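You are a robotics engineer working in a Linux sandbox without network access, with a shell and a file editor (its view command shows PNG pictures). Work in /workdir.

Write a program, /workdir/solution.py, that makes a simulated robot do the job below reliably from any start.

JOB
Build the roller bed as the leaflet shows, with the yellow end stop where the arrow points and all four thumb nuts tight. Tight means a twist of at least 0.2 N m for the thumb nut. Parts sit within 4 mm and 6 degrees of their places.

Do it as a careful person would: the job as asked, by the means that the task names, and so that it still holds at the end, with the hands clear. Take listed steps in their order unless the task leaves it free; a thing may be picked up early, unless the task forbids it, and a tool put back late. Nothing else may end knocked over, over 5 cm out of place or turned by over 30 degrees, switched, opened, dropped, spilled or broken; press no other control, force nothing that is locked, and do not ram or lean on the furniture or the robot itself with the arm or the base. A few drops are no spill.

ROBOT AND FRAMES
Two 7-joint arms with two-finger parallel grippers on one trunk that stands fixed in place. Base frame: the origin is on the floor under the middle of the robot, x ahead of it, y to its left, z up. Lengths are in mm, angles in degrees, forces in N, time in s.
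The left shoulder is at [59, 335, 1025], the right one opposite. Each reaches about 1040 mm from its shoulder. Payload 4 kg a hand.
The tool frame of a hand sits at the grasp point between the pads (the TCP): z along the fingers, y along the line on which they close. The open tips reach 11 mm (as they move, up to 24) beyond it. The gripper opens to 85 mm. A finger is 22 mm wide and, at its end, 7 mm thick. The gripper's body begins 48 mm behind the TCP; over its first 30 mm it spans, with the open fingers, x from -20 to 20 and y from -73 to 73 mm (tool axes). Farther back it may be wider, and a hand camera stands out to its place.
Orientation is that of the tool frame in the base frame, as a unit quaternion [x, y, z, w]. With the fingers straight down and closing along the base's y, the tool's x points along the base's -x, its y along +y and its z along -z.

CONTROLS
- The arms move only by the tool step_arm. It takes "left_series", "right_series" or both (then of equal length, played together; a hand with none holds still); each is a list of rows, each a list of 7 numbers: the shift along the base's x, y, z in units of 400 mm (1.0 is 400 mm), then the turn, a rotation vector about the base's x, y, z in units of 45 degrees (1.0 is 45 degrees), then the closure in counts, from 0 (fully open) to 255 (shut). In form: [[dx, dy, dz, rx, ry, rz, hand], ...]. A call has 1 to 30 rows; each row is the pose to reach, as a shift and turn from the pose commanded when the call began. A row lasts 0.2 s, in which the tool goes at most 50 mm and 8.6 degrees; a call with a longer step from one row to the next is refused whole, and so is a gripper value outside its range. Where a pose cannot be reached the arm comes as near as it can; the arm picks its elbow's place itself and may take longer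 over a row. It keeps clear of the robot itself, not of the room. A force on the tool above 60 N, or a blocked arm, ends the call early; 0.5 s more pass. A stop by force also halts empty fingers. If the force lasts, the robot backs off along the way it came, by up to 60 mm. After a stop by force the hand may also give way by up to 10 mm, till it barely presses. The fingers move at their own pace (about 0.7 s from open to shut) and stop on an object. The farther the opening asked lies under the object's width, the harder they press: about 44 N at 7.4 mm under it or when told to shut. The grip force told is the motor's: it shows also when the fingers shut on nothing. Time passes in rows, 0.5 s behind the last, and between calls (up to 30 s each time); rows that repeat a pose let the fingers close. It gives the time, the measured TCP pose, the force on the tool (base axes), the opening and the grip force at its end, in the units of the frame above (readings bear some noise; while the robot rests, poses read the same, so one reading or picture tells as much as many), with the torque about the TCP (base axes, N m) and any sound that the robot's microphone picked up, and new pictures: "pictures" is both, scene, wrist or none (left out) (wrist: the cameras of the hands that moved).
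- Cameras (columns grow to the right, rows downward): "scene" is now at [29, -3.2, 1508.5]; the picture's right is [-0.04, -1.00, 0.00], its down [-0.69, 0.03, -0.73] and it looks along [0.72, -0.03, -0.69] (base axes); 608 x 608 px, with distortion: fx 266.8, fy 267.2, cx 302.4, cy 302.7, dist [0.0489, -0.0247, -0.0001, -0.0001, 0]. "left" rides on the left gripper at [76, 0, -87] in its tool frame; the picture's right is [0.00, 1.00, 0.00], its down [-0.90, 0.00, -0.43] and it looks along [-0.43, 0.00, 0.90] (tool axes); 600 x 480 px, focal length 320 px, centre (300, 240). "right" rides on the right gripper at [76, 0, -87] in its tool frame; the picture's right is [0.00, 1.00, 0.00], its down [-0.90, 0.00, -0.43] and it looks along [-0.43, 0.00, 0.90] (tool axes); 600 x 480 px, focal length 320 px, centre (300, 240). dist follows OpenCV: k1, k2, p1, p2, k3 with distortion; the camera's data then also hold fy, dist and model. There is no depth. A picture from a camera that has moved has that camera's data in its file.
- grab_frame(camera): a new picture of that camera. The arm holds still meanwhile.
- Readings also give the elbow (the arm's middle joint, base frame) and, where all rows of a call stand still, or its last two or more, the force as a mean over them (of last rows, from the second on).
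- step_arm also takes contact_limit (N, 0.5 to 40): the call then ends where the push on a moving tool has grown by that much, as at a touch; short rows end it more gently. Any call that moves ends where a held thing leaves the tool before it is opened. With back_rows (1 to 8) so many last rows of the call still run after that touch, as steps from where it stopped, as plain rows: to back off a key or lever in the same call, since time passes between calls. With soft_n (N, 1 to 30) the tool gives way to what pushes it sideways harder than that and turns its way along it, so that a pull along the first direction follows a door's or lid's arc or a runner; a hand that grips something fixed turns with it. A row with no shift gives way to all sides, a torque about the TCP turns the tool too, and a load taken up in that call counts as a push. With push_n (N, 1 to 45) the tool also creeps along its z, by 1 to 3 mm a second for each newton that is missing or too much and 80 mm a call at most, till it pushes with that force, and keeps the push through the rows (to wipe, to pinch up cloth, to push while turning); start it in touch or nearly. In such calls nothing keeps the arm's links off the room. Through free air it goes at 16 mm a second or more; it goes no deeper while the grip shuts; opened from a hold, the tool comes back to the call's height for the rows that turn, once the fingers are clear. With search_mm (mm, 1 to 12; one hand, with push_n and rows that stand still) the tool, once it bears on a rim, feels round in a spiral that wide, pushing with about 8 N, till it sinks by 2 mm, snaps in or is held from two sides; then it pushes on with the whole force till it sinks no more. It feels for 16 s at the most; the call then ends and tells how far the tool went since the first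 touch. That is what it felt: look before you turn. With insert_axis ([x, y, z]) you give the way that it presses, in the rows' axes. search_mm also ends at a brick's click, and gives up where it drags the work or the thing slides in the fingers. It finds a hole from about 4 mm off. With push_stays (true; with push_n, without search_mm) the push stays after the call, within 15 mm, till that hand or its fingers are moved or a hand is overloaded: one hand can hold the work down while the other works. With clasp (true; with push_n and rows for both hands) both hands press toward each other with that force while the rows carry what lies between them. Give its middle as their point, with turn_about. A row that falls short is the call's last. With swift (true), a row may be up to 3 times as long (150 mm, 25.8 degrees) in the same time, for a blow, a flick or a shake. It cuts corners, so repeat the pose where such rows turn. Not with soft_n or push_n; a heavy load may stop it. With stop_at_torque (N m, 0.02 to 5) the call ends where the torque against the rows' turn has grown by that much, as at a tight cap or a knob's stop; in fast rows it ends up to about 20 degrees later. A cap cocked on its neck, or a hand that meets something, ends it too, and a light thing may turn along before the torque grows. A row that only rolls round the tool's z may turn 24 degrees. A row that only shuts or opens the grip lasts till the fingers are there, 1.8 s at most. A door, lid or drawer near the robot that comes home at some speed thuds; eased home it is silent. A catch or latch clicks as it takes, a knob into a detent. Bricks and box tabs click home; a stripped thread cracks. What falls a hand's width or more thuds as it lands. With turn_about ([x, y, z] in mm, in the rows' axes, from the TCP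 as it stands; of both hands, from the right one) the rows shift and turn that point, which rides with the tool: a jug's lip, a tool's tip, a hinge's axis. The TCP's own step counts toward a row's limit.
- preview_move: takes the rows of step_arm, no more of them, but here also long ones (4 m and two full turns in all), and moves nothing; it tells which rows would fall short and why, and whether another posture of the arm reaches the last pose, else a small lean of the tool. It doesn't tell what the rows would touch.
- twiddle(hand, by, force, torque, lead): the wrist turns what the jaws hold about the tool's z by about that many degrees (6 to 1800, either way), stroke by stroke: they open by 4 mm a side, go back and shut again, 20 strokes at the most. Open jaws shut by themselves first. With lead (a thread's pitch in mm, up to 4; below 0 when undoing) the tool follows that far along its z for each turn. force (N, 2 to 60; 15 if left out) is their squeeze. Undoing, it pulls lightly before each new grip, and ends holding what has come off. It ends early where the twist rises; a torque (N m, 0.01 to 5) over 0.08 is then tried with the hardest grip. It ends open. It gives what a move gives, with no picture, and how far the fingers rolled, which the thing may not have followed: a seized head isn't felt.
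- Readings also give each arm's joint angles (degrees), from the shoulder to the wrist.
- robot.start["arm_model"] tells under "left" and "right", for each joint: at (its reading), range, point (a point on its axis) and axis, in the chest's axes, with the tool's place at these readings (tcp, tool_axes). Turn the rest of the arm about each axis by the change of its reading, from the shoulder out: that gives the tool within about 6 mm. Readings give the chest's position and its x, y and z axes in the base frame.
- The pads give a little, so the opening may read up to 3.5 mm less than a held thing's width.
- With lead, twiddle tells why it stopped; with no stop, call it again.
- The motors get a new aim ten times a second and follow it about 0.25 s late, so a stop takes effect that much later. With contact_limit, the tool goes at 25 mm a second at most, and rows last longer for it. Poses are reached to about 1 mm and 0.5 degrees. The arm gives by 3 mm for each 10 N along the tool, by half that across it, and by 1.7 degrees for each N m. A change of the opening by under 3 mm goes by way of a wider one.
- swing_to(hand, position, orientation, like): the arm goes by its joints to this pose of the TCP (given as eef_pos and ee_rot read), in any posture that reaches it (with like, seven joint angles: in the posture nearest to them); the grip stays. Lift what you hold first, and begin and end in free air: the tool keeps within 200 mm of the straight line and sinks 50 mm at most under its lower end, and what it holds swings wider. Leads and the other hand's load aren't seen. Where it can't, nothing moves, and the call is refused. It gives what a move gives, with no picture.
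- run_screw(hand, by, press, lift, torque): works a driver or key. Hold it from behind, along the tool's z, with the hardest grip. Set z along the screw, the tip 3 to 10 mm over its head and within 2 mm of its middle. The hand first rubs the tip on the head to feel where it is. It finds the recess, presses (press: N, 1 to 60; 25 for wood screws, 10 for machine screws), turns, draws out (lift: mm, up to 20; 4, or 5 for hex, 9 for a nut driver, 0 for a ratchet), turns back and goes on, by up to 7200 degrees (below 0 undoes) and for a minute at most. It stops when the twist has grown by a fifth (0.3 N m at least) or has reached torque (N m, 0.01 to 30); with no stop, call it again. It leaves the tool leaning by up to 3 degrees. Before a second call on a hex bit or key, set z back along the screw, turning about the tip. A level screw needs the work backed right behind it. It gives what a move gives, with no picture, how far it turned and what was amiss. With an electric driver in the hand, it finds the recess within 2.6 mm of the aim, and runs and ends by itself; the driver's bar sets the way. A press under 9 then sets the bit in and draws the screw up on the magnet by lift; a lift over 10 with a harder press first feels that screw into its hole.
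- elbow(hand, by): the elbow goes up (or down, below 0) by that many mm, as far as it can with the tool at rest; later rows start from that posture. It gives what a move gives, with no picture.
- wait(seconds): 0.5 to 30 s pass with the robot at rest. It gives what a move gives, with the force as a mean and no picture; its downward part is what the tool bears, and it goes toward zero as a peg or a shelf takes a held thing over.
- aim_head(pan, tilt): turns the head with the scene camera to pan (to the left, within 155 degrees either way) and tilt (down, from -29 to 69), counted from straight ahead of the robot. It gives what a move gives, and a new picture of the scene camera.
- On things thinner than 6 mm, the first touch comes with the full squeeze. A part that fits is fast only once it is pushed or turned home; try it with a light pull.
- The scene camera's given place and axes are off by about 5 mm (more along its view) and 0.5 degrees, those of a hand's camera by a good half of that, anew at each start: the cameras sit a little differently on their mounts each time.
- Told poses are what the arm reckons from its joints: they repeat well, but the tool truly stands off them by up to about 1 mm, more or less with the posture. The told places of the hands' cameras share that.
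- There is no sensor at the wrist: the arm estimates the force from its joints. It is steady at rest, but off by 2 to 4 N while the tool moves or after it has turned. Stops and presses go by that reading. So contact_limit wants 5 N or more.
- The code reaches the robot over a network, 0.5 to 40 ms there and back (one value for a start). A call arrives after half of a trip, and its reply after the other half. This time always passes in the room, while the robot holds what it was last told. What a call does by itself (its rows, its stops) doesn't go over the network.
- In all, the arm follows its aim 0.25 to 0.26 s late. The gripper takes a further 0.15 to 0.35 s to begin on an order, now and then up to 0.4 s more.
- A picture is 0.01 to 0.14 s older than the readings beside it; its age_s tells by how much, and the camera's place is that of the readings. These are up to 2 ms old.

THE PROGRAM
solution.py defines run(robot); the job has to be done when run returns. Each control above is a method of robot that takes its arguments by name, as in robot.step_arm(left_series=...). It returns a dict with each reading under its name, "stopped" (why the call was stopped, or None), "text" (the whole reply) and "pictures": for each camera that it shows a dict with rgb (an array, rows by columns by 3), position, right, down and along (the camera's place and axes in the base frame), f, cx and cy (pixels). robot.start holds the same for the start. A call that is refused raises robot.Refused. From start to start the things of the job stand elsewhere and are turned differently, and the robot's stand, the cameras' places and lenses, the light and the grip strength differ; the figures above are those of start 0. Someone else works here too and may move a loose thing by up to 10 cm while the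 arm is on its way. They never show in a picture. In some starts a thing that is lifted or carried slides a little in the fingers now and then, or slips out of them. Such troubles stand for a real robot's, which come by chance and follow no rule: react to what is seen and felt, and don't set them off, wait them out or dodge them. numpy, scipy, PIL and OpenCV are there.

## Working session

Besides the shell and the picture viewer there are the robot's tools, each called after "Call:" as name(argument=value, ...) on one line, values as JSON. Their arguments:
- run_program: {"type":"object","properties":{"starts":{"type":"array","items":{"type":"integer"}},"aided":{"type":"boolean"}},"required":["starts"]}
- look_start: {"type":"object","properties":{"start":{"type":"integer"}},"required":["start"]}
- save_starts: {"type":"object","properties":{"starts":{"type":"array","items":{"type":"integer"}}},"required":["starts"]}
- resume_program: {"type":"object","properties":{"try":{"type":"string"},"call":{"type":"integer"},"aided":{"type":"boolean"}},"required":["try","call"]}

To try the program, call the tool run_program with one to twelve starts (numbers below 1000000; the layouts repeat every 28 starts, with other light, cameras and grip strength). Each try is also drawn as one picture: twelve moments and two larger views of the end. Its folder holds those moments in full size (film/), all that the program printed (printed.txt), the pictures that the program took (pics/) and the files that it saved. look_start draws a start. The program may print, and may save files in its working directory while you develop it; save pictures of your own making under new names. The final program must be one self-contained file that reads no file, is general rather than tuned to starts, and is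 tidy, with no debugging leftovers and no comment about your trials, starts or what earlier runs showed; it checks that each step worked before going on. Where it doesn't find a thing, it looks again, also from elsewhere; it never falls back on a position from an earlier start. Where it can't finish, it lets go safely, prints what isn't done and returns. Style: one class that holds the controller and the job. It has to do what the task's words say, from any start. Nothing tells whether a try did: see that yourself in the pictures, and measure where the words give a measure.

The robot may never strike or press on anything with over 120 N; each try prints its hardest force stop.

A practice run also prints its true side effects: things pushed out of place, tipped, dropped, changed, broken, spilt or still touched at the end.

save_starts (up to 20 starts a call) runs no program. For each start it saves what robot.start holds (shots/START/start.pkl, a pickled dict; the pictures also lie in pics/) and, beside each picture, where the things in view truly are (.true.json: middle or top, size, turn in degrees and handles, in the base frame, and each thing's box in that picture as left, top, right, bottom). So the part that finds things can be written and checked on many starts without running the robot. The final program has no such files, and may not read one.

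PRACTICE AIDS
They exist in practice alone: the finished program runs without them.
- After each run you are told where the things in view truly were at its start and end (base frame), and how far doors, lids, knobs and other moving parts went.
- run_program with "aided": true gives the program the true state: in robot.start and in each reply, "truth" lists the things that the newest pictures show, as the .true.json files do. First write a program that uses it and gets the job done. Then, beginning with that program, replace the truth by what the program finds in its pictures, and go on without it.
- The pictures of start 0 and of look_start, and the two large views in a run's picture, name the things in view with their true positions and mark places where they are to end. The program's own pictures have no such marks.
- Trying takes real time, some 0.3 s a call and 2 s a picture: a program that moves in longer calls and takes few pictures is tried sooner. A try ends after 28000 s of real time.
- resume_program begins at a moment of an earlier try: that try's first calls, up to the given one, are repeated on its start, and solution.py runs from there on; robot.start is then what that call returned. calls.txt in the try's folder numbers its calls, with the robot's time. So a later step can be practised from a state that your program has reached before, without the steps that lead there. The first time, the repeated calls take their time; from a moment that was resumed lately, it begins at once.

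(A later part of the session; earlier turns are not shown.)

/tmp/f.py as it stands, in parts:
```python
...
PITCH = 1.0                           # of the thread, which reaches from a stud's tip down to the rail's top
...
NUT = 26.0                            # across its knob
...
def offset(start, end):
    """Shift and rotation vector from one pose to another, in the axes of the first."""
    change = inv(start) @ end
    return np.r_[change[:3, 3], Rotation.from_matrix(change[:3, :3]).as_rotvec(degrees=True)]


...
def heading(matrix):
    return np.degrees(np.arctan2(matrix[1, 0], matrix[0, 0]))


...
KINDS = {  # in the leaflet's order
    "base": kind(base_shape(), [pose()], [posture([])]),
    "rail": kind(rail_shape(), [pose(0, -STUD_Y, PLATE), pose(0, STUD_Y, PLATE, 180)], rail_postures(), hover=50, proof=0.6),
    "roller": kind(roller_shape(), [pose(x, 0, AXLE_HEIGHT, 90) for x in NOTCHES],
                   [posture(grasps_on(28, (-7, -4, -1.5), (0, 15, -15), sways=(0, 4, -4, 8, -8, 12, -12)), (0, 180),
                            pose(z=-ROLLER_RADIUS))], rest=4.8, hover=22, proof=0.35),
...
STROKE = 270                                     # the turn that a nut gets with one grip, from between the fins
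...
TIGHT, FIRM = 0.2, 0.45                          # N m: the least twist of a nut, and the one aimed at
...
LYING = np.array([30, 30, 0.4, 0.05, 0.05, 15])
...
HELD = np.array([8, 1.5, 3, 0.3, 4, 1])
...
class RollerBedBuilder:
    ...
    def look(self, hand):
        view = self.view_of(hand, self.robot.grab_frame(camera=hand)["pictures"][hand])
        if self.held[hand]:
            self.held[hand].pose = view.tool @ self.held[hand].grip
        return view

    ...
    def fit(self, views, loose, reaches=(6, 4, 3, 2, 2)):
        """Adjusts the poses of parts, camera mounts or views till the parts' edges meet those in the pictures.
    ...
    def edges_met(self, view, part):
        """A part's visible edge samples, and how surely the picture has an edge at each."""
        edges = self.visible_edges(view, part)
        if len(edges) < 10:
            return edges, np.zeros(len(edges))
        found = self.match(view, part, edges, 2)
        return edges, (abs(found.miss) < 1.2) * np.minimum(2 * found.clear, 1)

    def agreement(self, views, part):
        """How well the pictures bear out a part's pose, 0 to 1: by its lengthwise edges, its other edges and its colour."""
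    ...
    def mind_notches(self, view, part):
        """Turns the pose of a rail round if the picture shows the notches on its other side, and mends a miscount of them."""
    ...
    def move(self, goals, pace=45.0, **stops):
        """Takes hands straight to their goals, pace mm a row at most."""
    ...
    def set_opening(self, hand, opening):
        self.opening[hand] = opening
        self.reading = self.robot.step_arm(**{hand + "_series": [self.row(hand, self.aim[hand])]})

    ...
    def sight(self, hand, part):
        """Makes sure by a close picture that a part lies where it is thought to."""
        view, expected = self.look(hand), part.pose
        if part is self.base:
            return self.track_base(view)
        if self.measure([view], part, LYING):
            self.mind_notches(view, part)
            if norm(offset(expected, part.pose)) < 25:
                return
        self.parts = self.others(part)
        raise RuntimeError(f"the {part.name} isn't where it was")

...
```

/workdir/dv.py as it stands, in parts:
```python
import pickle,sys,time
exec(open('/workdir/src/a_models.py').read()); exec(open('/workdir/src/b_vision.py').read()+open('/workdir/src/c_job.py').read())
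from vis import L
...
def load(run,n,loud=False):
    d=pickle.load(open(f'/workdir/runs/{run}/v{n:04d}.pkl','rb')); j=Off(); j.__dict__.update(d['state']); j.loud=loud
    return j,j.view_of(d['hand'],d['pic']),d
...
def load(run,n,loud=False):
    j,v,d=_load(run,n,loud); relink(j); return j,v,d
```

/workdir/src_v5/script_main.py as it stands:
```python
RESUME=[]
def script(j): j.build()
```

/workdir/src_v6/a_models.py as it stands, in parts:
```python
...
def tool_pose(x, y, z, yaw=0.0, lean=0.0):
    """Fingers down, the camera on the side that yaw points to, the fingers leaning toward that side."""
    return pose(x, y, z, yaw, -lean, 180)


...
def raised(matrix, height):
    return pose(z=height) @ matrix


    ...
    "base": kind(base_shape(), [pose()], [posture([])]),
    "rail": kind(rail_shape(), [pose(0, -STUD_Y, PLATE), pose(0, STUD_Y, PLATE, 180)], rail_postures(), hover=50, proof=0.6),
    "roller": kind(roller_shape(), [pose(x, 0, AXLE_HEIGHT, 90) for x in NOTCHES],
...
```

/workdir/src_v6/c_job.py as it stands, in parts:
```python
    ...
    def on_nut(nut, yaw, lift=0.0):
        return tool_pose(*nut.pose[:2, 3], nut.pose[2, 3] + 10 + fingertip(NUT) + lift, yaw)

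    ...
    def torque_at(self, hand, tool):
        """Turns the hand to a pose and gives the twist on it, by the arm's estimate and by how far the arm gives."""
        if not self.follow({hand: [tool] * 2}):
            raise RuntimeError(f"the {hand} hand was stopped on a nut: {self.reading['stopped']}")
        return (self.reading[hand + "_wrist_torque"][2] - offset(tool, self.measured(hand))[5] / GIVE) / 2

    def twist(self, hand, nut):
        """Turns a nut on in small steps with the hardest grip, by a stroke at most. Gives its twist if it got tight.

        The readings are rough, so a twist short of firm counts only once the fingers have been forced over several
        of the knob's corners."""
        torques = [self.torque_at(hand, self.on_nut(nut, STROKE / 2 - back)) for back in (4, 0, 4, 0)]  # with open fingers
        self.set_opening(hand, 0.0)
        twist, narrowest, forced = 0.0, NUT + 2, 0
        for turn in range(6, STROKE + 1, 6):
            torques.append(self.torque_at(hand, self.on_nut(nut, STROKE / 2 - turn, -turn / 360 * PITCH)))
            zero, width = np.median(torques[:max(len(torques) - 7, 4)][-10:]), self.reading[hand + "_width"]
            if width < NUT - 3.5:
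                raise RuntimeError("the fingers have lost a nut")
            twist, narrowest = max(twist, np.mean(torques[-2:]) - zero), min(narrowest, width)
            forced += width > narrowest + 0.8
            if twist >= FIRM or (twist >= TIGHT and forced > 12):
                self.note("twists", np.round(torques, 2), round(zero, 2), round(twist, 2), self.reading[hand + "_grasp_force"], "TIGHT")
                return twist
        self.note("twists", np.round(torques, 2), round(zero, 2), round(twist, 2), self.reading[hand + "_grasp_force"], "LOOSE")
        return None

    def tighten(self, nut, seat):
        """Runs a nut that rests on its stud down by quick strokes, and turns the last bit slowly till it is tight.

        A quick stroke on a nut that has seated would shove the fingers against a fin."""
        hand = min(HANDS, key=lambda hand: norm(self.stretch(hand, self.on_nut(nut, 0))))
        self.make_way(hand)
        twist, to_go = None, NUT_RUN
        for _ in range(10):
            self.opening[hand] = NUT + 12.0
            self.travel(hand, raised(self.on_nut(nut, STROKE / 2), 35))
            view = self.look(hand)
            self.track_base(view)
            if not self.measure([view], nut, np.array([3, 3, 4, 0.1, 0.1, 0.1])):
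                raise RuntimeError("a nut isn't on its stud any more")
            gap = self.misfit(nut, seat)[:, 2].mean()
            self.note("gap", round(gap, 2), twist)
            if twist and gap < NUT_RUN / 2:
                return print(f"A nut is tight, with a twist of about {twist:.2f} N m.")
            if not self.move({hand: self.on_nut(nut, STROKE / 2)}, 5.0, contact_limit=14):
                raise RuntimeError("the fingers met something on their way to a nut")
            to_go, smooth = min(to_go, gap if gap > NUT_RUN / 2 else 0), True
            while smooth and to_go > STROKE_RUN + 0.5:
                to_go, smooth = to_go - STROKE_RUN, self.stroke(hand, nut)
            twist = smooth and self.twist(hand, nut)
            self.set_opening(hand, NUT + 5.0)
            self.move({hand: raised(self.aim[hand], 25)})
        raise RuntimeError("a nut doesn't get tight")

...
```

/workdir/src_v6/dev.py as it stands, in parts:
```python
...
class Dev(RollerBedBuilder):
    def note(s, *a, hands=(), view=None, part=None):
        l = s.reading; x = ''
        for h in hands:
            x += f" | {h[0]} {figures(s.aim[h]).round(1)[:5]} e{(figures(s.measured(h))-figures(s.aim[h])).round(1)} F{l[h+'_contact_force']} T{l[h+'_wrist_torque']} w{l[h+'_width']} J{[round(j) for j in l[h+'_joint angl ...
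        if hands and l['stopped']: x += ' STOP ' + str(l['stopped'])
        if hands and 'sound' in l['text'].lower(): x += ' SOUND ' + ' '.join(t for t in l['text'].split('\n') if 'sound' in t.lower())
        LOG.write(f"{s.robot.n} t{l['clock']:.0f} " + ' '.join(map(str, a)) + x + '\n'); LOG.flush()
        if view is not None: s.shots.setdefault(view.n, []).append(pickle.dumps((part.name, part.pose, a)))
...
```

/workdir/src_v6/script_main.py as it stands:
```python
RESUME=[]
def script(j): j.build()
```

```bash
cd /workdir && W=170 ./lg 036_start140 30 100 | cut -c1-170 | grep -v " move\| grip" | head -60
```

```text
30 t61 base again [0.97 0.97 0.45 0.97 0.4 ] [0.7 -0. -0.3 0. -0. -0.1]
30 t61 measure nut 0.95 0 [0.17 0.46 -0. 0. 0. -0. ]
30 t61 measure nut 0.92 0 [-0.14 0.3 -0.01 -0. 0. -0. ]
30 t61 measure nut 0.95 0 [-0.28 -0. 0. 0. -0. 0. ]
30 t61 measure nut 0.93 0 [0.16 0.43 -0. 0. 0. -0. ]
30 t61 measure stop 0.88 0 [-0.2 0.41 0.01 0. 0. -0.13]
30 t61 measure keeper 0.97 0 [0.28 0.24 0.12 -0. 0. 0.02]
30 t61 measure keeper 0.96 0 [-0.04 -0.7 0.11 0. -0. 0.03]
30 t61 measure rail 0.92 0 [0.24 -0.63 0.12 -0. -0.01 -0.08]
30 t61 measure roller 0.83 0 [-0.14 0.09 -0.02 -0. -0. -0.07]
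30 t61 measure roller 0.88 0 [0.45 -0.16 -0.11 -0. 0. 0.01]
30 t61 measure roller 0.85 0 [0.44 -0.15 -0.11 -0. 0. 0.08]
30 t61 measure roller 0.8 0 [-0.51 0.11 -0.08 0. -0. -0.18]
30 t61 measure roller 0.83 0 [-0.02 0. -0.05 -0. -0. 0.09]
30 t61 measure roller 0.74 0 [-0.19 0.38 -0.04 -0. -0. 0.15]
33 t63 suspect rail [46.18 0.91] [687. 187. 758. -1. -1. 266.]
42 t101 examine rail [687. 187.] 0.84 [686.3 214.9 750.2 179.3 -0.2 269.4]
42 t101 CHECKPOINT stocked
42 t101 plan
42 t101 plan rail left 15 0.0 [636. 201. 769. -1. -10. 181.] [629. 20. 930. 7. -7. 135.]
44 t132 measure rail 0.89 0 [-1.02 -0.01 -0.37 0. -0.05 0. ]
46 t134 measure rail 0.62 0 [0. -0.09 -0.04 0. -0.03 0. ]
54 t145 measure rail 0.6 104 [-0. 0. 0. 0. 0. 0.]
54 t145 SETBACK the rail isn't in the fingers as it was taken
60 t155 measure rail 0.61 104 [0. 0.53 0.39 -0. -0.2 -0.23]
69 t166 CHECKPOINT stock
74 t171 base again [0.97 0.97 0.24 0.97 0.42] [0. 0. -0.2 -0. -0. -0. ]
74 t171 measure nut 0.95 0 [-0.11 -0.09 -0. 0. 0. 0. ]
74 t171 measure nut 0.92 0 [0.01 0.01 -0.01 0. 0. 0. ]
74 t171 measure nut 0.95 0 [-0.19 -0.16 0. 0. -0. 0. ]
74 t171 measure nut 0.95 0 [0.11 0.23 -0. -0. 0. 0. ]
74 t171 measure stop 0.92 0 [-0.17 -0.08 0.02 0. 0. -0.02]
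74 t171 measure keeper 0.95 0 [-0.2 0.21 0.07 -0. -0. 0.02]
74 t171 measure keeper 0.95 0 [-0.02 0.02 0.1 0. -0. -0. ]
74 t171 measure rail 0.93 0 [-0.04 -0.02 0.1 -0. -0.01 0. ]
74 t171 measure roller 0.88 0 [-0.18 -0.06 -0.01 -0. -0. 0.09]
74 t171 measure roller 0.86 0 [-0.02 0.23 -0.1 -0. 0. 0.04]
74 t171 measure roller 0.82 0 [-0.05 0.1 -0.11 -0. 0. 0. ]
74 t171 measure roller 0.82 0 [0.05 -0.02 -0.09 0. -0. 0.32]
74 t171 measure roller 0.84 0 [0.33 -0.27 -0.01 0. 0. -0.1 ]
74 t171 measure roller 0.83 0 [-0.1 -0.09 -0.02 0. -0. -0.04]
74 t171 measure rail 0.93 0 [-0.11 0.12 0.64 -0. 0.03 -0. ]
74 t171 CHECKPOINT stocked
74 t171 plan
74 t171 plan rail left 19 0.0 [638. 197. 769. -1. -10. 180.] [629. 20. 930. 7. -7. 135.]
77 t176 measure rail 0.89 0 [-0.31 -0.03 -0.54 0. 0.05 -0. ]
79 t178 measure rail 0.62 0 [-0. -0.12 0.1 0. -0.03 -0. ]
87 t189 measure rail 0.6 104 [0. 0. 0. -0. -0. 0.]
87 t189 SETBACK the rail isn't in the fingers as it was taken
93 t199 measure rail 0.62 104 [0.12 2.76 0.19 -0.01 -0.28 -2.56]
```

```bash
cd /workdir && grep -E "^(1008|1009|1010|1011|1012|1013|1014|1015|1021) " runs/036_start143/log.txt | grep -v twists | cut -c1-260; ls runs/036_start143 | grep -v "^v0\|^c0" ; sed -n 1005,1024p runs/036_start143/calls.txt | cut -c1-200; cat runs/036_start143/printed.txt | tail
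```

```text
1008 t1482 move | l [722.3 116.1 817.2  -9.    0. ] e[ 0.5 -0.6 -0.7  0.4 -0.1 -0.3] F[-2.7, -0.6, 0.9] T[-0.12, -0.53, 0.25] w26.8 J[19, 67, 6, 34, -6, 79, -7]
1009 t1484 move | l [722.3 116.1 817.2 -15.    0. ] e[ 0.6 -0.5 -0.8  0.8 -0.1 -0.5] F[-1.9, -0.5, -1.5] T[-0.12, -0.48, 0.28] w26.8 J[19, 67, 5, 34, -5, 79, -2]
1010 t1485 grip | l [722.3 116.1 817.2 -15.    0. ] e[ 1.   1.7 -1.3  0.5 -0.1 -0.5] F[-1.2, 5.4, -3.6] T[-0.54, -0.43, 0.3] w30.0 J[19, 67, 4, 34, -5, 79, -1]
1011 t1486 move | l [722.3 116.1 842.2 -15.    0. ] e[ -2.9   3.8 -25.6   0.6   1.4  -0.2] F[3.3, 4.4, -11.1] T[-0.42, -0.62, 0.62] w29.5 J[19, 68, 4, 33, -4, 81, -2]
1012 t1488 move | l [722.3 116.1 866.4 -15.    0. ] e[ -7.6   9.9 -50.1   1.6   2.8   0.4] F[-4.8, 4.1, -3.5] T[-0.48, -0.45, 0.23] w37.2 J[18, 68, 5, 31, -4, 83, -2] STOP stopped in row 2 (left hand): the arm was blocked (hand on something outside); the comma
1012 t1488 SETBACK the left hand was stopped: stopped in row 2 (left hand): the arm was blocked (hand on something outside); the commanded pose is now the measured one
1013 t1490 grip | l [714.7 126.  816.3 -13.4   2.8] e[ 1.   3.5 -1.2  0.2 -0.2 -0.3] F[-3.0, 5.9, -3.0] T[-0.5, -0.41, 0.3] w44.5 J[18, 68, 5, 32, -4, 82, -2]
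1014 t1491 move | l [714.7 126.  910.  -13.4   2.8] e[-13.2  10.3 -93.8   1.2   6.3   0.4] F[-5.7, 2.8, -4.8] T[-0.41, -0.69, 0.25] w44.8 J[17, 74, 5, 19, -4, 96, -4] STOP stopped in row 4 (left hand): the arm was blocked (hand on something outside); the comma
1015 t1496 move | l [701.5 136.3 910.  -12.3   9.1] e[-14.6   6.  -93.1   1.2   4.9   0.7] F[-3.3, 4.5, -1.9] T[-0.36, -0.34, 0.03] w44.8 J[18, 81, 58, 2, -58, 111, -4] STOP stopped in row 4 (left hand): the arm was blocked (hand on something outside); the com
1021 t1509 move | l [ 530.  250. 1110.    0.  -27.] e[-0.2  0.1 -0.1 -0.2  0.2  0.1] F[-0.5, 2.7, 0.5] T[-0.42, -0.16, -0.15] w84.8 J[22, 4, 9, 97, 6, 53, -15] | r [ 530. -290. 1110.    0.  -27.] e[-0.3  0.2 -0.1  0.4  0.1 -0.1] F[-0.2, -0.8, -0.6] T[0.19, -0.
c1018.pkl
c1035.pkl
c1076.pkl
calls.txt
film
film.png
log.txt
pics
printed.txt
solution.py
v1022.pkl
v1023.pkl
v1025.pkl
v1026.pkl
v1029.pkl
v1031.pkl
v1033.pkl
v1035.pkl
v1038.pkl
v1076.pkl
1005 1479.2 s step_arm
1006 1480.2 s step_arm
1007 1481.1 s step_arm
1008 1482.0 s step_arm
1009 1483.7 s step_arm
1010 1485.1 s step_arm
1011 1486.0 s step_arm
1012 1488.0 s step_arm
1013 1489.5 s step_arm
1014 1491.1 s step_arm
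1015 1496.0 s step_arm
1016 1497.1 s step_arm
1017 1498.1 s step_arm
1018 1499.0 s step_arm
1019 1504.6 s swing_to
1020 1507.1 s swing_to
1021 1508.8 s step_arm
1022 1508.8 s grab_frame
1023 1508.9 s grab_frame
1024 1514.8 s step_arm
A nut is tight, with a twist of about 0.32 N m.
A nut is tight, with a twist of about 0.37 N m.
A nut is tight, with a twist of about 0.29 N m.
Setback: the left hand was stopped: stopped in row 2 (left hand): the arm was blocked (hand on something outside); the commanded pose is now the measured one.
A nut is tight, with a twist of about 0.32 N m.
The roller bed is built and its four nuts are tight.
```

```bash
cd /workdir && sed -i 's/rail_postures(), hover=50, proof=0.6),/rail_postures(), hover=50),/' src/a_models.py && grep -n '"rail": kind' src/a_models.py && cat > src/script.py <<'EOF'
RESUME=[]
def script(j):
    j.robot.n=1009
    j.aim['left']=tool_pose(722.3,116.1,817.2,-15); j.opening={'left':0.0,'right':46.0}
    j.set_opening('left',31.0)
    j.move({'left':raised(j.aim['left'],25)})
    LOG.write(j.reading['text']+'\n')
    j.look('left')
    j.reading=j.robot.wait(seconds=2); j.note('wait',hands=['left']); LOG.write(j.reading['text']+'\n')
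    j.move({'right':tool_pose(560,-100,900,45,50)})
    j.move({'right':tool_pose(610,30,850,35,70)})
    j.look('right')
    j.note('x',hands=['left'])
    j.robot.grab_frame(camera='scene')
    j.move({'left':j.aim['left']})
    j.move({'left':raised(j.aim['left'],20)})
    j.look('right'); j.look('left')
EOF
sh mk.sh; grep -E " slide " -A16 runs/036_start143/log.txt | grep -v "measure\|base " | cut -c1-230 | head -20
```

```text
295:    "rail": kind(rail_shape(), [pose(0, -STUD_Y, PLATE), pose(0, STUD_Y, PLATE, 180)], rail_postures(), hover=50),
39 t75 slide [690. -32. 740.] [642. -20. 740.] -90 ['stop']
39 t75 plan stop left 18 0.0 [ 540.  -41.  776. -103.    0.  180.] [727. 192. 776.  -2.   0. 180.]
40 t77 move | l [ 540.3  -41.3  906.2 -102.5    0. ] e[ 0.2  0.1  0.4  0.2  0.2 -0. ] F[1.0, -0.6, -1.7] T[0.15, 0.34, 0.06] w59.5 J[29, 49, -20, 60, 16, 74, 55]
42 t78 move | l [ 540.2  -41.6  811.3 -102.5    0. ] e[-0.2 -0.4  0.5  0.2  0.2 -0. ] F[1.3, 0.7, -0.8] T[-0.09, 0.55, -0.12] w19.5 J[29, 55, -19, 67, 17, 61, 54]
44 t80 move | l [ 540.5  -41.5  776.4 -102.5    0. ] e[-0.4  0.  -0.2  0.2  0.2 -0. ] F[-0.2, 0.0, -1.0] T[-0.04, -0.14, 0.14] w19.5 J[29, 57, -18, 68, 18, 57, 53]
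45 t82 grip | l [ 540.5  -41.5  776.4 -102.5    0. ] e[-0.3  0.   0.   0.2  0.2 -0. ] F[-0.6, -0.3, -1.2] T[-0.04, -0.18, 0.21] w4.0 J[29, 57, -18, 68, 18, 57, 53]
46 t82 move | l [ 540.5  -41.5  780.4 -102.5    0. ] e[ 0.3  0.4  0.   0.2  0.2 -0. ] F[-0.7, -0.3, -1.0] T[-0.06, -0.14, -0.05] w4.0 J[29, 57, -18, 68, 18, 58, 53]
47 t84 move | l [ 565.5  -41.5  780.4 -102.5    0. ] e[ 0.4 -0.1  0.1  0.2  0.2 -0. ] F[-1.6, -0.1, -1.2] T[-0.06, -0.26, 0.04] w4.0 J[28, 60, -18, 62, 18, 61, 56]
48 t85 move | l [ 565.5  -41.5  845.2 -102.5    0. ] e[-0.3 -0.1  0.5  0.2  0.2 -0. ] F[-0.8, -0.5, -0.1] T[0.16, -0.08, 0.09] w4.0 J[28, 55, -19, 59, 17, 69, 56]
49 t88 move | l [630.  -41.5 845.2  -2.5   0. ] e[-0.3 -0.6  0.4 -0.3  0.2 -0. ] F[-1.7, -1.1, 0.5] T[-0.06, -0.36, 0.09] w4.0 J[33, 62, 2, 39, -2, 78, -30]
50 t91 move | l [650.  191.9 845.2  -2.5   0. ] e[ 0.3  0.5 -0.1 -0.3  0.2 -0.1] F[-1.7, -0.7, -1.4] T[-0.06, -0.35, 0.24] w4.0 J[13, 50, 0, 66, 0, 64, -10]
51 t92 move | l [727.2 191.9 845.2  -2.5   0. ] e[-0.5  0.8  0.1 -0.3  0.2 -0. ] F[-0.3, 0.1, -0.3] T[-0.08, -0.01, -0.05] w4.0 J[12, 63, 1, 39, -1, 79, -8]
52 t93 move | l [727.2 191.9 796.2  -2.5   0. ] e[-0.2  0.3 -0.4 -0.3  0.2 -0.1] F[-2.3, -0.7, -1.5] T[0.06, -0.41, 0.05] w4.0 J[12, 65, 1, 42, -1, 73, -8]
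54 t95 move | l [727.6 191.7 775.3  -2.5   0.2] e[ 0.3 -0.   1.  -0.2  0.  -0.1] F[-1.3, -1.5, 2.1] T[0.24, -0.2, -0.05] w4.0 J[12, 67, 1, 43, -1, 71, -8]
```

Call:
resume_program(try="036_start143", call=1009)

```text
start 143: the program ran to its end; ended at 1495 s after 12 calls; force stops 0; side effects: bed nut is still touched; bed keeper is still touched; picture: runs/037_start143/film.png
truly, at the start (base frame, mm): roller bed base middle [690.0, -32.0, 769.0], turned -94.0 degrees; notched rail middle [777.0, 189.0, 754.0], turned -3.0 degrees; keeper strip middle [778.0, 239.0, 751.0], turned -2.0 degrees; notched rail middle [689.0, -235.0, 754.0], turned 0.0 degrees; keeper strip middle [703.0, -284.0, 751.0], turned 1.0 degrees; roller middle [556.0, 401.0, 759.0], turned -102.0 degrees; roller middle [614.0, 388.0, 759.0], turned -102.0 degrees; roller middle [673.0, 375.0, 759.0], turned -102.0 degrees; roller middle [555.0, -462.0, 759.0], turned -78.0 degrees; roller middle [614.0, -449.0, 759.0], turned -78.0 degrees; roller middle [672.0, -436.0, 759.0], turned -78.0 degrees; end stop middle [540.0, -41.0, 756.0], turned -103.0 degrees; thumb nut middle [779.0, 293.0, 749.0], turned 22.0 degrees; thumb nut middle [866.0, 291.0, 749.0], turned 14.0 degrees; thumb nut middle [834.0, -364.0, 749.0], turned -8.0 degrees; thumb nut middle [756.0, -356.0, 749.0], turned 4.0 degrees
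truly, at the end (base frame, mm): roller bed base middle [638.0, -24.0, 769.0], turned -90.0 degrees; notched rail middle [563.0, -23.0, 766.0], turned -90.0 degrees; keeper strip middle [713.0, -24.0, 791.0], turned -90.0 degrees; notched rail middle [713.0, -24.0, 766.0], turned 90.0 degrees; keeper strip middle [563.0, -23.0, 791.0], turned 90.0 degrees; roller middle [639.0, 0.0, 775.0], turned 0.0 degrees; roller middle [639.0, 48.0, 775.0], turned 0.0 degrees; roller middle [638.0, 96.0, 775.0], turned -1.0 degrees; roller middle [638.0, -47.0, 775.0], turned 180.0 degrees; roller middle [638.0, -96.0, 775.0], turned 179.0 degrees; roller middle [638.0, -144.0, 775.0], turned 179.0 degrees; end stop middle [638.0, -169.0, 800.0], turned 0.0 degrees; thumb nut middle [564.0, 121.0, 793.0], turned -5.0 degrees; thumb nut middle [714.0, 120.0, 793.0], turned -19.0 degrees; thumb nut middle [712.0, -170.0, 797.0], turned -43.0 degrees; thumb nut middle [562.0, -169.0, 797.0], turned -24.0 degrees
```

```bash
cd /workdir; cut -c1-250 runs/037_start143/log.txt | grep -v "^right_\|^chest\|^head"; ls runs/037_start143/ runs/037_start143/pics; cat show.py
```

```text
1010 t1485 grip | l [722.3 116.1 817.2 -15.    0. ] e[ 1.1  1.6 -1.2  0.5  0.1 -0.5] F[-1.2, 5.4, -3.6] T[-0.54, -0.43, 0.3] w30.0 J[19, 67, 4, 34, -5, 79, -1]
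1011 t1486 move | l [722.3 116.1 842.2 -15.    0. ] e[ -3.1   3.6 -25.8   0.7   1.3  -0.2] F[3.3, 4.4, -11.1] T[-0.42, -0.62, 0.62] w29.5 J[19, 68, 4, 33, -4, 81, -2]
clock: 1486.0
left_eef_pos: [719.2, 119.7, 816.4]
left_ee_rot: [0.992, -0.124, -0.011, 0.0]
left_contact_force: [3.3, 4.4, -11.1]
left_wrist_torque: [-0.42, -0.62, 0.62]
left_width: 29.5
left_grasp_force: 0.0
left_joint angles: [18.6, 67.7, 4.5, 32.9, -4.5, 80.7, -1.7]
left_elbow: [431.1, 211.0, 1183.9]
left joints allow a turn about the tool's z of: [180.0, -180.0]
1013 t1489 wait | l [722.3 116.1 842.2 -15.    0. ] e[ -3.2   3.6 -25.8   0.6   1.4  -0.3] F[3.0, 4.5, -10.9] T[-0.48, -0.63, 0.58] w29.5 J[18, 68, 4, 33, -4, 81, -2]
clock: 1488.7
left_eef_pos: [719.1, 119.7, 816.4]
left_ee_rot: [0.992, -0.125, -0.012, 0.001]
left_contact_force: [3.0, 4.5, -10.9]
left_mean force: [3.11, 4.31, -10.95]
left_wrist_torque: [-0.48, -0.63, 0.58]
left_width: 29.5
left_grasp_force: 0.1
left_joint angles: [18.5, 67.8, 4.5, 32.7, -4.5, 81.0, -1.6]
left_elbow: [430.8, 211.1, 1183.0]
1014 t1491 move | r [ 560. -100.  900.   45.  -50.] e[-0.1  0.4  0.1 -0.1 -0.2  0.1] F[-0.4, 0.7, -1.0] T[0.26, -0.12, -0.45] w46.0 J[-20, 39, -43, 125, 12, -18, 27]
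1015 t1493 move | r [610.  30. 850.  35. -70.] e[ 0.3  0.4  0.  -0.5  0.2  0.3] F[0.6, -0.6, -2.0] T[0.2, -0.32, -0.21] w46.0 J[8, 62, -34, 120, -2, -65, 31]
1016 t1493 x | l [722.3 116.1 842.2 -15.    0. ] e[ -3.2   3.6 -25.7   0.6   1.5  -0.2] F[3.0, 3.4, -9.7] T[-0.18, -0.65, 0.31] w30.0 J[19, 68, 5, 32, -4, 81, -2]
1018 t1494 move | l [722.3 116.1 842.2 -15.    0. ] e[ -3.3   3.6 -25.7   0.6   1.5  -0.2] F[2.7, 4.0, -9.8] T[-0.2, -0.65, 0.32] w29.5 J[19, 68, 5, 32, -4, 81, -2]
1019 t1495 move | l [722.3 116.1 862.2 -15.    0. ] e[ -7.3   6.4 -45.4   1.1   2.7   0. ] F[-4.4, 4.5, -4.1] T[-0.35, -0.54, 0.01] w30.5 J[18, 68, 5, 31, -4, 83, -2] STOP stopped in row 2 (left hand): the arm was blocked (hand on something outside);
real 86
runs/037_start143/:
calls.txt
film
film.png
log.txt
pics
printed.txt
solution.py
v1012.pkl
v1016.pkl
v1020.pkl
v1021.pkl

runs/037_start143/pics:
1075_left.json
1075_left.png
1079_right.json
1079_right.png
1080_scene.json
1080_scene.png
1083_right.json
1083_right.png
1084_left.json
1084_left.png
from dv import *
# show.py cols scale run:n ...
ims=[]; cols=int(sys.argv[1]); sc=float(sys.argv[2])
for a in sys.argv[3:]:
    if ':' in a: run,a=a.split(':')
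    j,v,d=load(run,int(a)); h=d['hand']
    if j.held[h]: j.fit([v],[(j.held[h],HELD)],(12,8,5,3,2,2))
    if j.base: j.fit([v],[(j.base,LYING)])
    im=draw(j,v,j.parts,sc); cv2.putText(im,f'{run} {a}',(4,20),0,.6,(0,255,0)); ims.append(im)
while len(ims)%cols: ims.append(ims[0]*0)
cv2.imwrite('pics/m.png',np.vstack([np.hstack(ims[i:i+cols]) for i in range(0,len(ims),cols)]))
```

```bash
cd /workdir && python3 -c "
import cv2,numpy as np
p='runs/037_start143/pics/'
a=[cv2.imread(p+n) for n in ('1075_left.png','1079_right.png','1083_right.png','1084_left.png')]
a[1]=cv2.resize(a[1][180:420,150:450],(600,480),interpolation=cv2.INTER_CUBIC)
a[0]=cv2.resize(a[0][200:480,125:475],(600,480),interpolation=cv2.INTER_CUBIC)
cv2.imwrite('pics/m.png',np.vstack([np.hstack(a[:2]),np.hstack(a[2:])]))"
```

```text
(no output)
```

View /workdir/pics/m.png

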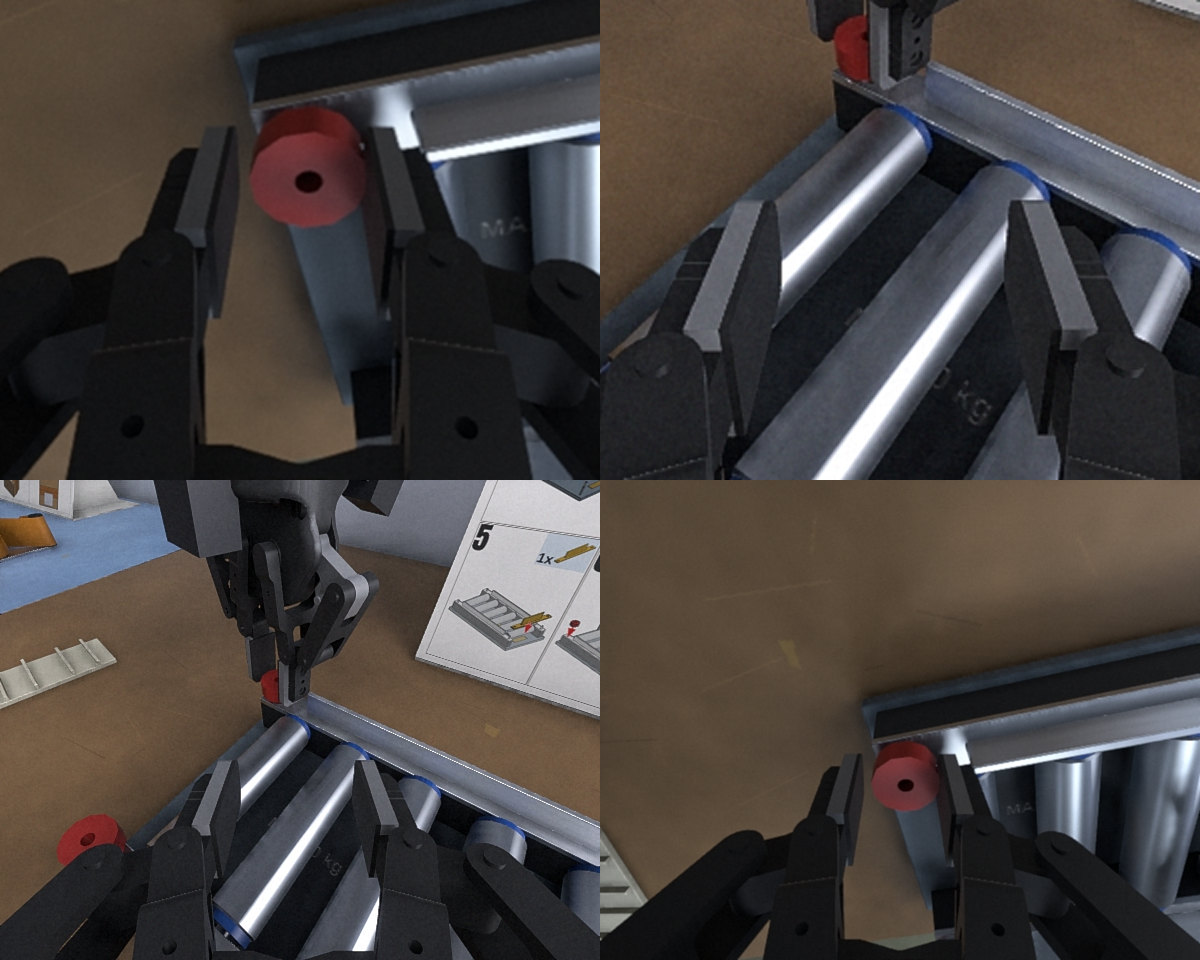

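```bash
cd /workdir && python3 - <<'EOF'
s=open('src/c_job.py').read()
old=s[s.index('        The readings are rough, so a twist short of firm'):s.index('    def tighten(')]
new='''        The readings are rough, so a twist short of firm counts only once the fingers have been forced over several
        of the knob's corners. The turn doesn't end beside a fin, where a finger may be wedged in."""
        torques = [self.torque_at(hand, self.on_nut(nut, STROKE / 2 - back)) for back in (4, 0, 4, 0)]  # with open fingers
        self.set_opening(hand, 0.0)
        twist, narrowest, forced = 0.0, NUT + 2, 0
        for turn in range(6, STROKE + 1, 6):
            yaw = STROKE / 2 - turn
            torques.append(self.torque_at(hand, self.on_nut(nut, yaw, -turn / 360 * PITCH)))
            zero, width = np.median(torques[:max(len(torques) - 7, 4)][-10:]), self.reading[hand + "_width"]
            if width < NUT - 3.5:
                raise RuntimeError("the fingers have lost a nut")
            twist, narrowest = max(twist, np.mean(torques[-2:]) - zero), min(narrowest, width)
            forced += width > narrowest + 0.8
            between_fins = 24 < (yaw - heading(self.base.pose)) % 90 < 66
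            if between_fins and (twist >= FIRM or (twist >= TIGHT and forced > 12)):
                self.note("twists", np.round(torques, 2), round(zero, 2), round(twist, 2), self.reading[hand + "_grasp_force"], "TIGHT")
                return twist
        self.note("twists", np.round(torques, 2), round(zero, 2), round(twist, 2), self.reading[hand + "_grasp_force"], "LOOSE")
        return None

'''
open('src/c_job.py','w').write(s.replace(old,new))
EOF
cat > t30.py <<'EOF'
from dv import *
for n in (46,54,60,79,87,93):
    j,v,d=load('036_start140',n); h=d['hand']
    p=j.held[h] or [p for p in j.parts if p.name=='rail' and p.stray][0]
    was=p.pose
    j.fit([v],[(p,HELD if j.held[h] else LYING)],(12,8,5,3,2,2))
    e,met=j.edges_met(v,p); lw=abs(e[:,3])>.8
    print(n,bool(j.held[h]),round(j.agreement([v],p),3),lw.sum(),met[lw].mean().round(2),(~lw).sum(),met[~lw].mean().round(2),offset(was,p.pose).round(1))
EOF
python3 t30.py; python3 show.py 2 1 036_start140:46 54; grep -h " twists " runs/03[36]_start*/log.txt | grep TIGHT | awk '{print $(NF-1), $(NF-2), NF}' | sort -n | awk 'NR%5==0' | tr '\n' ';'; grep -il "crack" runs/0[23]*/log.txt | head
```

```text
46 False 0.622 43 1.0 0 nan [ 0.  -0.1 -0.   0.  -0.   0. ]
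54 True 0.556 26 0.81 0 nan [ 0.1 -1.7  0.2  0.  -0.1  2. ]
60 True 0.615 25 1.0 0 nan [ 0.   0.5  0.4 -0.  -0.2 -0.2]
79 False 0.622 43 1.0 0 nan [-0.  -0.1  0.1  0.  -0.  -0. ]
87 True 0.58 26 0.88 0 nan [ 0.  -0.1  0.2 -0.  -0.2  0.2]
93 True 0.616 26 1.0 0 nan [ 0.1  2.8  0.2 -0.  -0.3 -2.6]
21.4 0.35 37;24.3 0.32 36;27.5 0.44 34;28.9 0.4 40;31.4 0.33 36;31.7 0.43 39;34.9 0.31 38;35.8 0.46 19;37.4 0.51 19;37.9 0.51 20;39.7 0.47 27;40.5 0.46 24;43.7 0.46 28;43.9 0.49 20;/workdir/t30.py:8: RuntimeWarning: Mean of empty slice.
  print(n,bool(j.held[h]),round(j.agreement([v],p),3),lw.sum(),met[lw].mean().round(2),(~lw).sum(),met[~lw].mean().round(2),offset(was,p.pose).round(1))
numpy/_core/_methods.py:144: RuntimeWarning: invalid value encountered in divide
  ret = ret.dtype.type(ret / rcount)
```

View /workdir/pics/m.png

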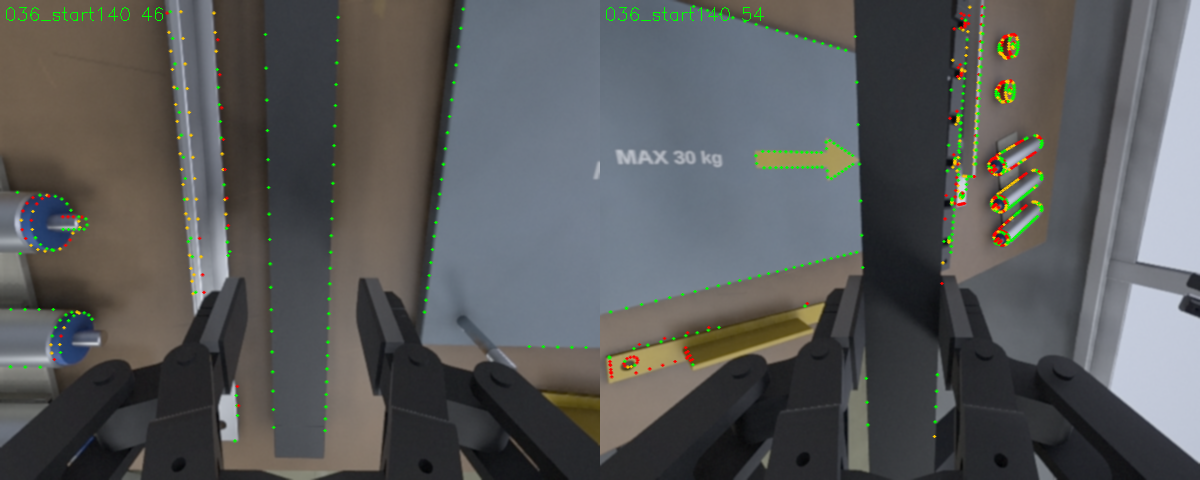

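```bash
cd /workdir && grep -n "SETBACK" runs/033_start130/log.txt | cut -c1-150; grep -E "measure rail|notches|plan rail" runs/033_start130/log.txt | cut -c1-130 | head -24
```

```text
105:47 t97 SETBACK the rail doesn't go into its place
145:70 t128 SETBACK the rail isn't where it was
5 t18 notches 3.58 0.08 6
5 t18 notches 0.07 3.63 6
5 t18 notches 3.25 0.32 6
5 t18 notches 0.3 3.29 6
5 t18 notches 3.12 0.24 6
5 t18 notches 0.23 3.18 6
5 t18 notches 1.25 0.06 6
5 t18 notches 0.06 1.19 6
5 t18 notches 1.58 0.07 6
5 t18 notches 0.07 1.62 6
5 t18 notches 2.68 0.28 5
5 t18 notches 0.24 2.68 5
5 t18 notches 2.56 0.08 6
5 t18 notches 0.11 2.76 6
5 t18 notches 2.33 0.31 6
5 t18 notches 0.33 2.53 6
5 t18 notches 2.36 0.31 6
5 t18 notches 0.33 2.52 6
5 t18 notches 2.24 0.61 6
5 t18 notches 0.58 2.29 6
5 t18 notches 0.09 1.25 6
5 t18 notches 1.27 0.07 6
5 t18 notches 2.0 0.31 5
5 t18 notches 0.33 2.17 5
```

```bash
cd /workdir && grep -n '"rail": kind' src/a_models.py && grep -n "between_fins" src/c_job.py && W=140 ./lg 033_start130 26 100 "measure rail|plan rail|SETBACK|misfit|examine" | cut -c1-140 | head -30
```

```text
295:    "rail": kind(rail_shape(), [pose(0, -STUD_Y, PLATE), pose(0, STUD_Y, PLATE, 180)], rail_postures(), hover=50),
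404:            between_fins = 24 < (yaw - heading(self.base.pose)) % 90 < 66
405:            if between_fins and (twist >= FIRM or (twist >= TIGHT and forced > 12)):
28 t65 measure rail 0.83 0 [-0.18 -0.07 0.45 -0.05 1.62 -0.14]
28 t65 misfit [-0.88 -0.28 31.61 -0.68 0.24 42.77] [1.0, 1.6, -0.2]
31 t68 measure rail 0.83 0 [-0.07 -0.34 -0.12 -0.05 0.04 0.11]
31 t68 misfit [-0.06 0.91 50.74 -0.05 -0.75 50.85] [1.5, 0.4, -2.3]
34 t75 measure rail 0.83 0 [-0.51 0.27 0.68 -0.05 1.98 -0.01]
34 t75 misfit [-1.09 -0.59 30.63 -0.84 0.58 42.97] [1.7, 0.8, -1.2]
37 t78 measure rail 0.84 0 [0.12 -0.15 0. -0.04 0.01 -0.02]
37 t78 misfit [-0.11 0.5 50.28 -0.11 -0.86 49.72] [0.9, 1.3, -3.5]
40 t86 measure rail 0.84 0 [-0.71 -0.01 0.79 -0.04 2.02 -0. ]
40 t86 misfit [-0.66 0.03 31.33 -0.44 -1.68 42.81] [1.5, 0.8, -2.5]
43 t88 measure rail 0.85 0 [-0.14 -0.08 -0.03 -0.05 0.17 0.06]
43 t88 misfit [-0.29 1.18 49.88 -0.28 -0.39 51.37] [1.4, 1.0, -1.8]
46 t96 measure rail 0.82 0 [-0.04 -0.03 0.36 -0.04 2.19 -0.07]
46 t96 misfit [-1.04 -0.18 30.69 -0.8 -0.14 42.97] [1.8, 2.0, -0.7]
47 t97 SETBACK the rail doesn't go into its place
53 t108 measure rail 0.87 0 [-0.58 -0.2 -0.1 -0.02 0.15 0.06]
67 t124 measure rail 0.84 0 [-0.88 0.29 -0.07 0. 0. 0. ]
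67 t124 measure rail 0.56 0 [-0.74 -0.73 -0.02 -0. 0. 0.22]
67 t124 plan rail left 24 0.0 [741. 183. 773. -5. -15. 180.] [659. -38. 785. -85. -15. 180.]
70 t128 measure rail 0.67 0 [0.81 0.57 0.08 -0. 0. -0.03]
70 t128 SETBACK the rail isn't where it was
81 t140 measure rail 0.85 0 [0.39 -0.11 -0.01 -0. -0. -0. ]
93 t180 examine rail [697. 184.] 0.92 [697.5 187.1 740.2 -4.8 0.2 359.9]
93 t180 plan rail left 29 0.0 [695. 187. 773. -5. -10. 180.] [659. -39. 785. -85. -10. 180.]
95 t190 measure rail 0.94 0 [0.68 0.03 -0.22 -0. -0.01 -0. ]
97 t191 measure rail 0.92 0 [-0.12 0.32 0.23 -0. -0. 0.02]
```

```bash
cd /workdir && W=140 ./lg 033_start130 9 26 "measure rail|plan rail|SETBACK|misfit|examine|notches" | cut -c1-140 | tail -12; grep -h "measure rail" runs/036_start1*/log.txt runs/033_start1*/log.txt | awk '{printf "%.1f\n", $5-0.049}' | sort | uniq -c
```

```text
11 t38 plan rail left 17 0.0 [692. 188. 773. -5. -15. 180.] [659. -38. 785. -85. -15. 180.]
14 t44 measure rail 0.92 0 [-0.34 0.33 -0.16 -0. 0.01 0.03]
16 t45 measure rail 0.5 0 [1.14 1.93 0.09 0. 0. 0.08]
23 t56 measure rail 0.64 104 [-7.26 0.1 -0.95 -0.05 -4.07 -0.09]
23 t56 misfit [-7.26 -1.27 67.74 -6.41 -0.2 44.74] [1.5, 0.8, -2.0]
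25 t57 measure rail 0.81 0 [-0.18 0.28 -0.29 -0.05 0.28 -0.06]
25 t57 misfit [0.21 0.23 49.47 0.21 0.8 50.42] [2.0, 1.0, -1.9]
      3 0.5
     17 0.6
      4 0.7
    151 0.8
    186 0.9
```

```bash
cd /workdir && python3 - <<'EOF'
s=open('src/c_job.py').read()
old='''            self.mind_notches(view, part)
            if norm(offset(expected, part.pose)) < 25:
                return
'''
new='''            self.mind_notches(view, part)
            notched = part.posture is KINDS["rail"].postures[0]  # moved by one notch, it would still fit fairly well
            if norm(offset(expected, part.pose)) < 25 and (not notched or self.agreement([view], part) > 0.62):
                return
'''
assert old in s
open('src/c_job.py','w').write(s.replace(old,new))
EOF
cp src/script_main.py src/script.py; cat final.py; python3 final.py /tmp/f.py; awk 'length>125 {print FNR": "length": "$0}' /tmp/f.py | cut -c1-170; grep -n "note(\|open(\|pickle\|truth" /tmp/f.py; tail -12 /tmp/f.py
```

```text
"""Builds the tidy program from the sources: python3 final.py [out]"""
import re, sys, ast
s = ''.join(open(f'src/{n}.py').read() for n in ('a_models', 'b_vision', 'c_job'))
s = ''.join(l for l in s.splitlines(True) if not re.match(r'\s*self\.note\(', l))
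s = s.rstrip() + '\n\n\ndef run(robot):\n    RollerBedBuilder(robot).build()\n'
ast.parse(s); assert 'note(' not in s
open(sys.argv[1] if len(sys.argv) > 1 else 'solution.py', 'w').write(s)
# unused names
tree = ast.parse(s)
loads = {n.id for n in ast.walk(tree) if isinstance(n, ast.Name) and isinstance(n.ctx, ast.Load)} | {n.attr for n in ast.walk(tree) if isinstance(n, ast.Attribute)}
for f in ast.walk(tree):
    if isinstance(f, ast.FunctionDef):
        if f.name not in loads and f.name not in ('run', '__init__'): print('unused function', f.name)
        used = {n.id for n in ast.walk(f) if isinstance(n, ast.Name) and isinstance(n.ctx, ast.Load)}
        names = {n.id for n in ast.walk(f) if isinstance(n, ast.Name) and isinstance(n.ctx, ast.Store)} | {a.arg for a in f.args.args}
        for n in names - used - {'_', 'self'}:
            if f.name != 'kind': print('unused', f.name, n)
for n in tree.body:
    if isinstance(n, ast.Assign):
        for t in ast.walk(n.targets[0]):
            if isinstance(t, ast.Name) and t.id not in loads: print('unused constant', t.id)
print(len(s.splitlines()), 'lines; longest', max(map(len, s.splitlines())), '; over 130:', sum(len(l) > 130 for l in s.splitlines()))
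1429 lines; longest 135 ; over 130: 3
165: 131:     edges += [line([x - 4.5, y, z], [x + 4.5, y, z], count) for x in NOTCHES for y, z, count in ((-4, RAIL, 5), (10, RAIL - 9, 2))]
261: 128:         posture(grasps_on(width, (4, 10), (-48, 0, 48), (10, 0, 20, 30, 40), frame=side), ground=side) for width, side in sides]
476: 129:             tint = [cv2.remap(view.tints[part.model.colour], self.pixels(view, spots), None, cv2.INTER_LINEAR) for view in views]
546: 126:         """Turns the pose of a rail round if the picture shows the notches on its other side, and mends a miscount of them."""
597: 128:         """Fallen or moved parts that the pictures may show, each with the weight of the unexplained edges that speak for it."""
600: 128:         guesses += [(postures[0], raised(self.base.pose @ slot, height)) for slot in self.open_slots[name] for height in (0, 12)
765: 129:         """Swings the arms to their lookouts, with the elbows up and the wrists mid-range; one may have to wait for the other."""
807: 130:         slope = np.arcsin(stretch[2] / length) - np.arccos((length ** 2 + FOREARM ** 2 - UPPER_ARM ** 2) / (2 * length * FOREARM))
810: 128:         excesses = length - EASY_REACH, 2 * (25 - wrist_bend), wrist_bend - 100, outward - 45, across - 150, abs(lean - 18) - 22
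824: 126:                     yield cost + strain, SimpleNamespace(hand=hand, grasp=grasp, part=part, start=part.pose @ turn, goal=goal)
892: 126:         if not self.measure([view], part, HELD, (12, 8, 5, 3, 2, 2), [view.tool @ slide @ part.grip for slide in SLIDES[1:]]):
1028: 127:         if not self.follow({hand: [self.on_nut(nut, yaw, (yaw - yaws[0]) / 360 * PITCH) for yaw in yaws]}, stop_at_torque=0.7):
1152: 135:         _, place = cheapest([(self.strain(hand, self.over(hand, place, 50)), place) for place in self.free_places(part, part.posture)],
1166: 126:         """For a fallen bar: the hand that holds it out, its pose then, and the better posture in which the other takes it."""
1184: 131:         """Gives a fallen bar a quarter turn: one hand holds it out tilted, the other takes it and builds it in or puts it down."""
1325: 127:         suspects = [entry for view in views for entry in self.suspects([view], name, LEVELS, view.pose[:2, 3] + [150, 0], 280)]
            except LookupError as loss:
                print(f"Giving up: {loss}.")
                self.setbacks = PATIENCE
            for hand in HANDS:
                with suppress(RuntimeError, ValueError, self.robot.Refused):
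                    self.let_go(hand)
        undone = [f"{len(slots)} x {name}" for name, slots in self.open_slots.items() if slots]
        print("Not done: " + ", ".join(undone) if undone else "The roller bed is built and its four nuts are tight.")


def run(robot):
    RollerBedBuilder(robot).build()
```

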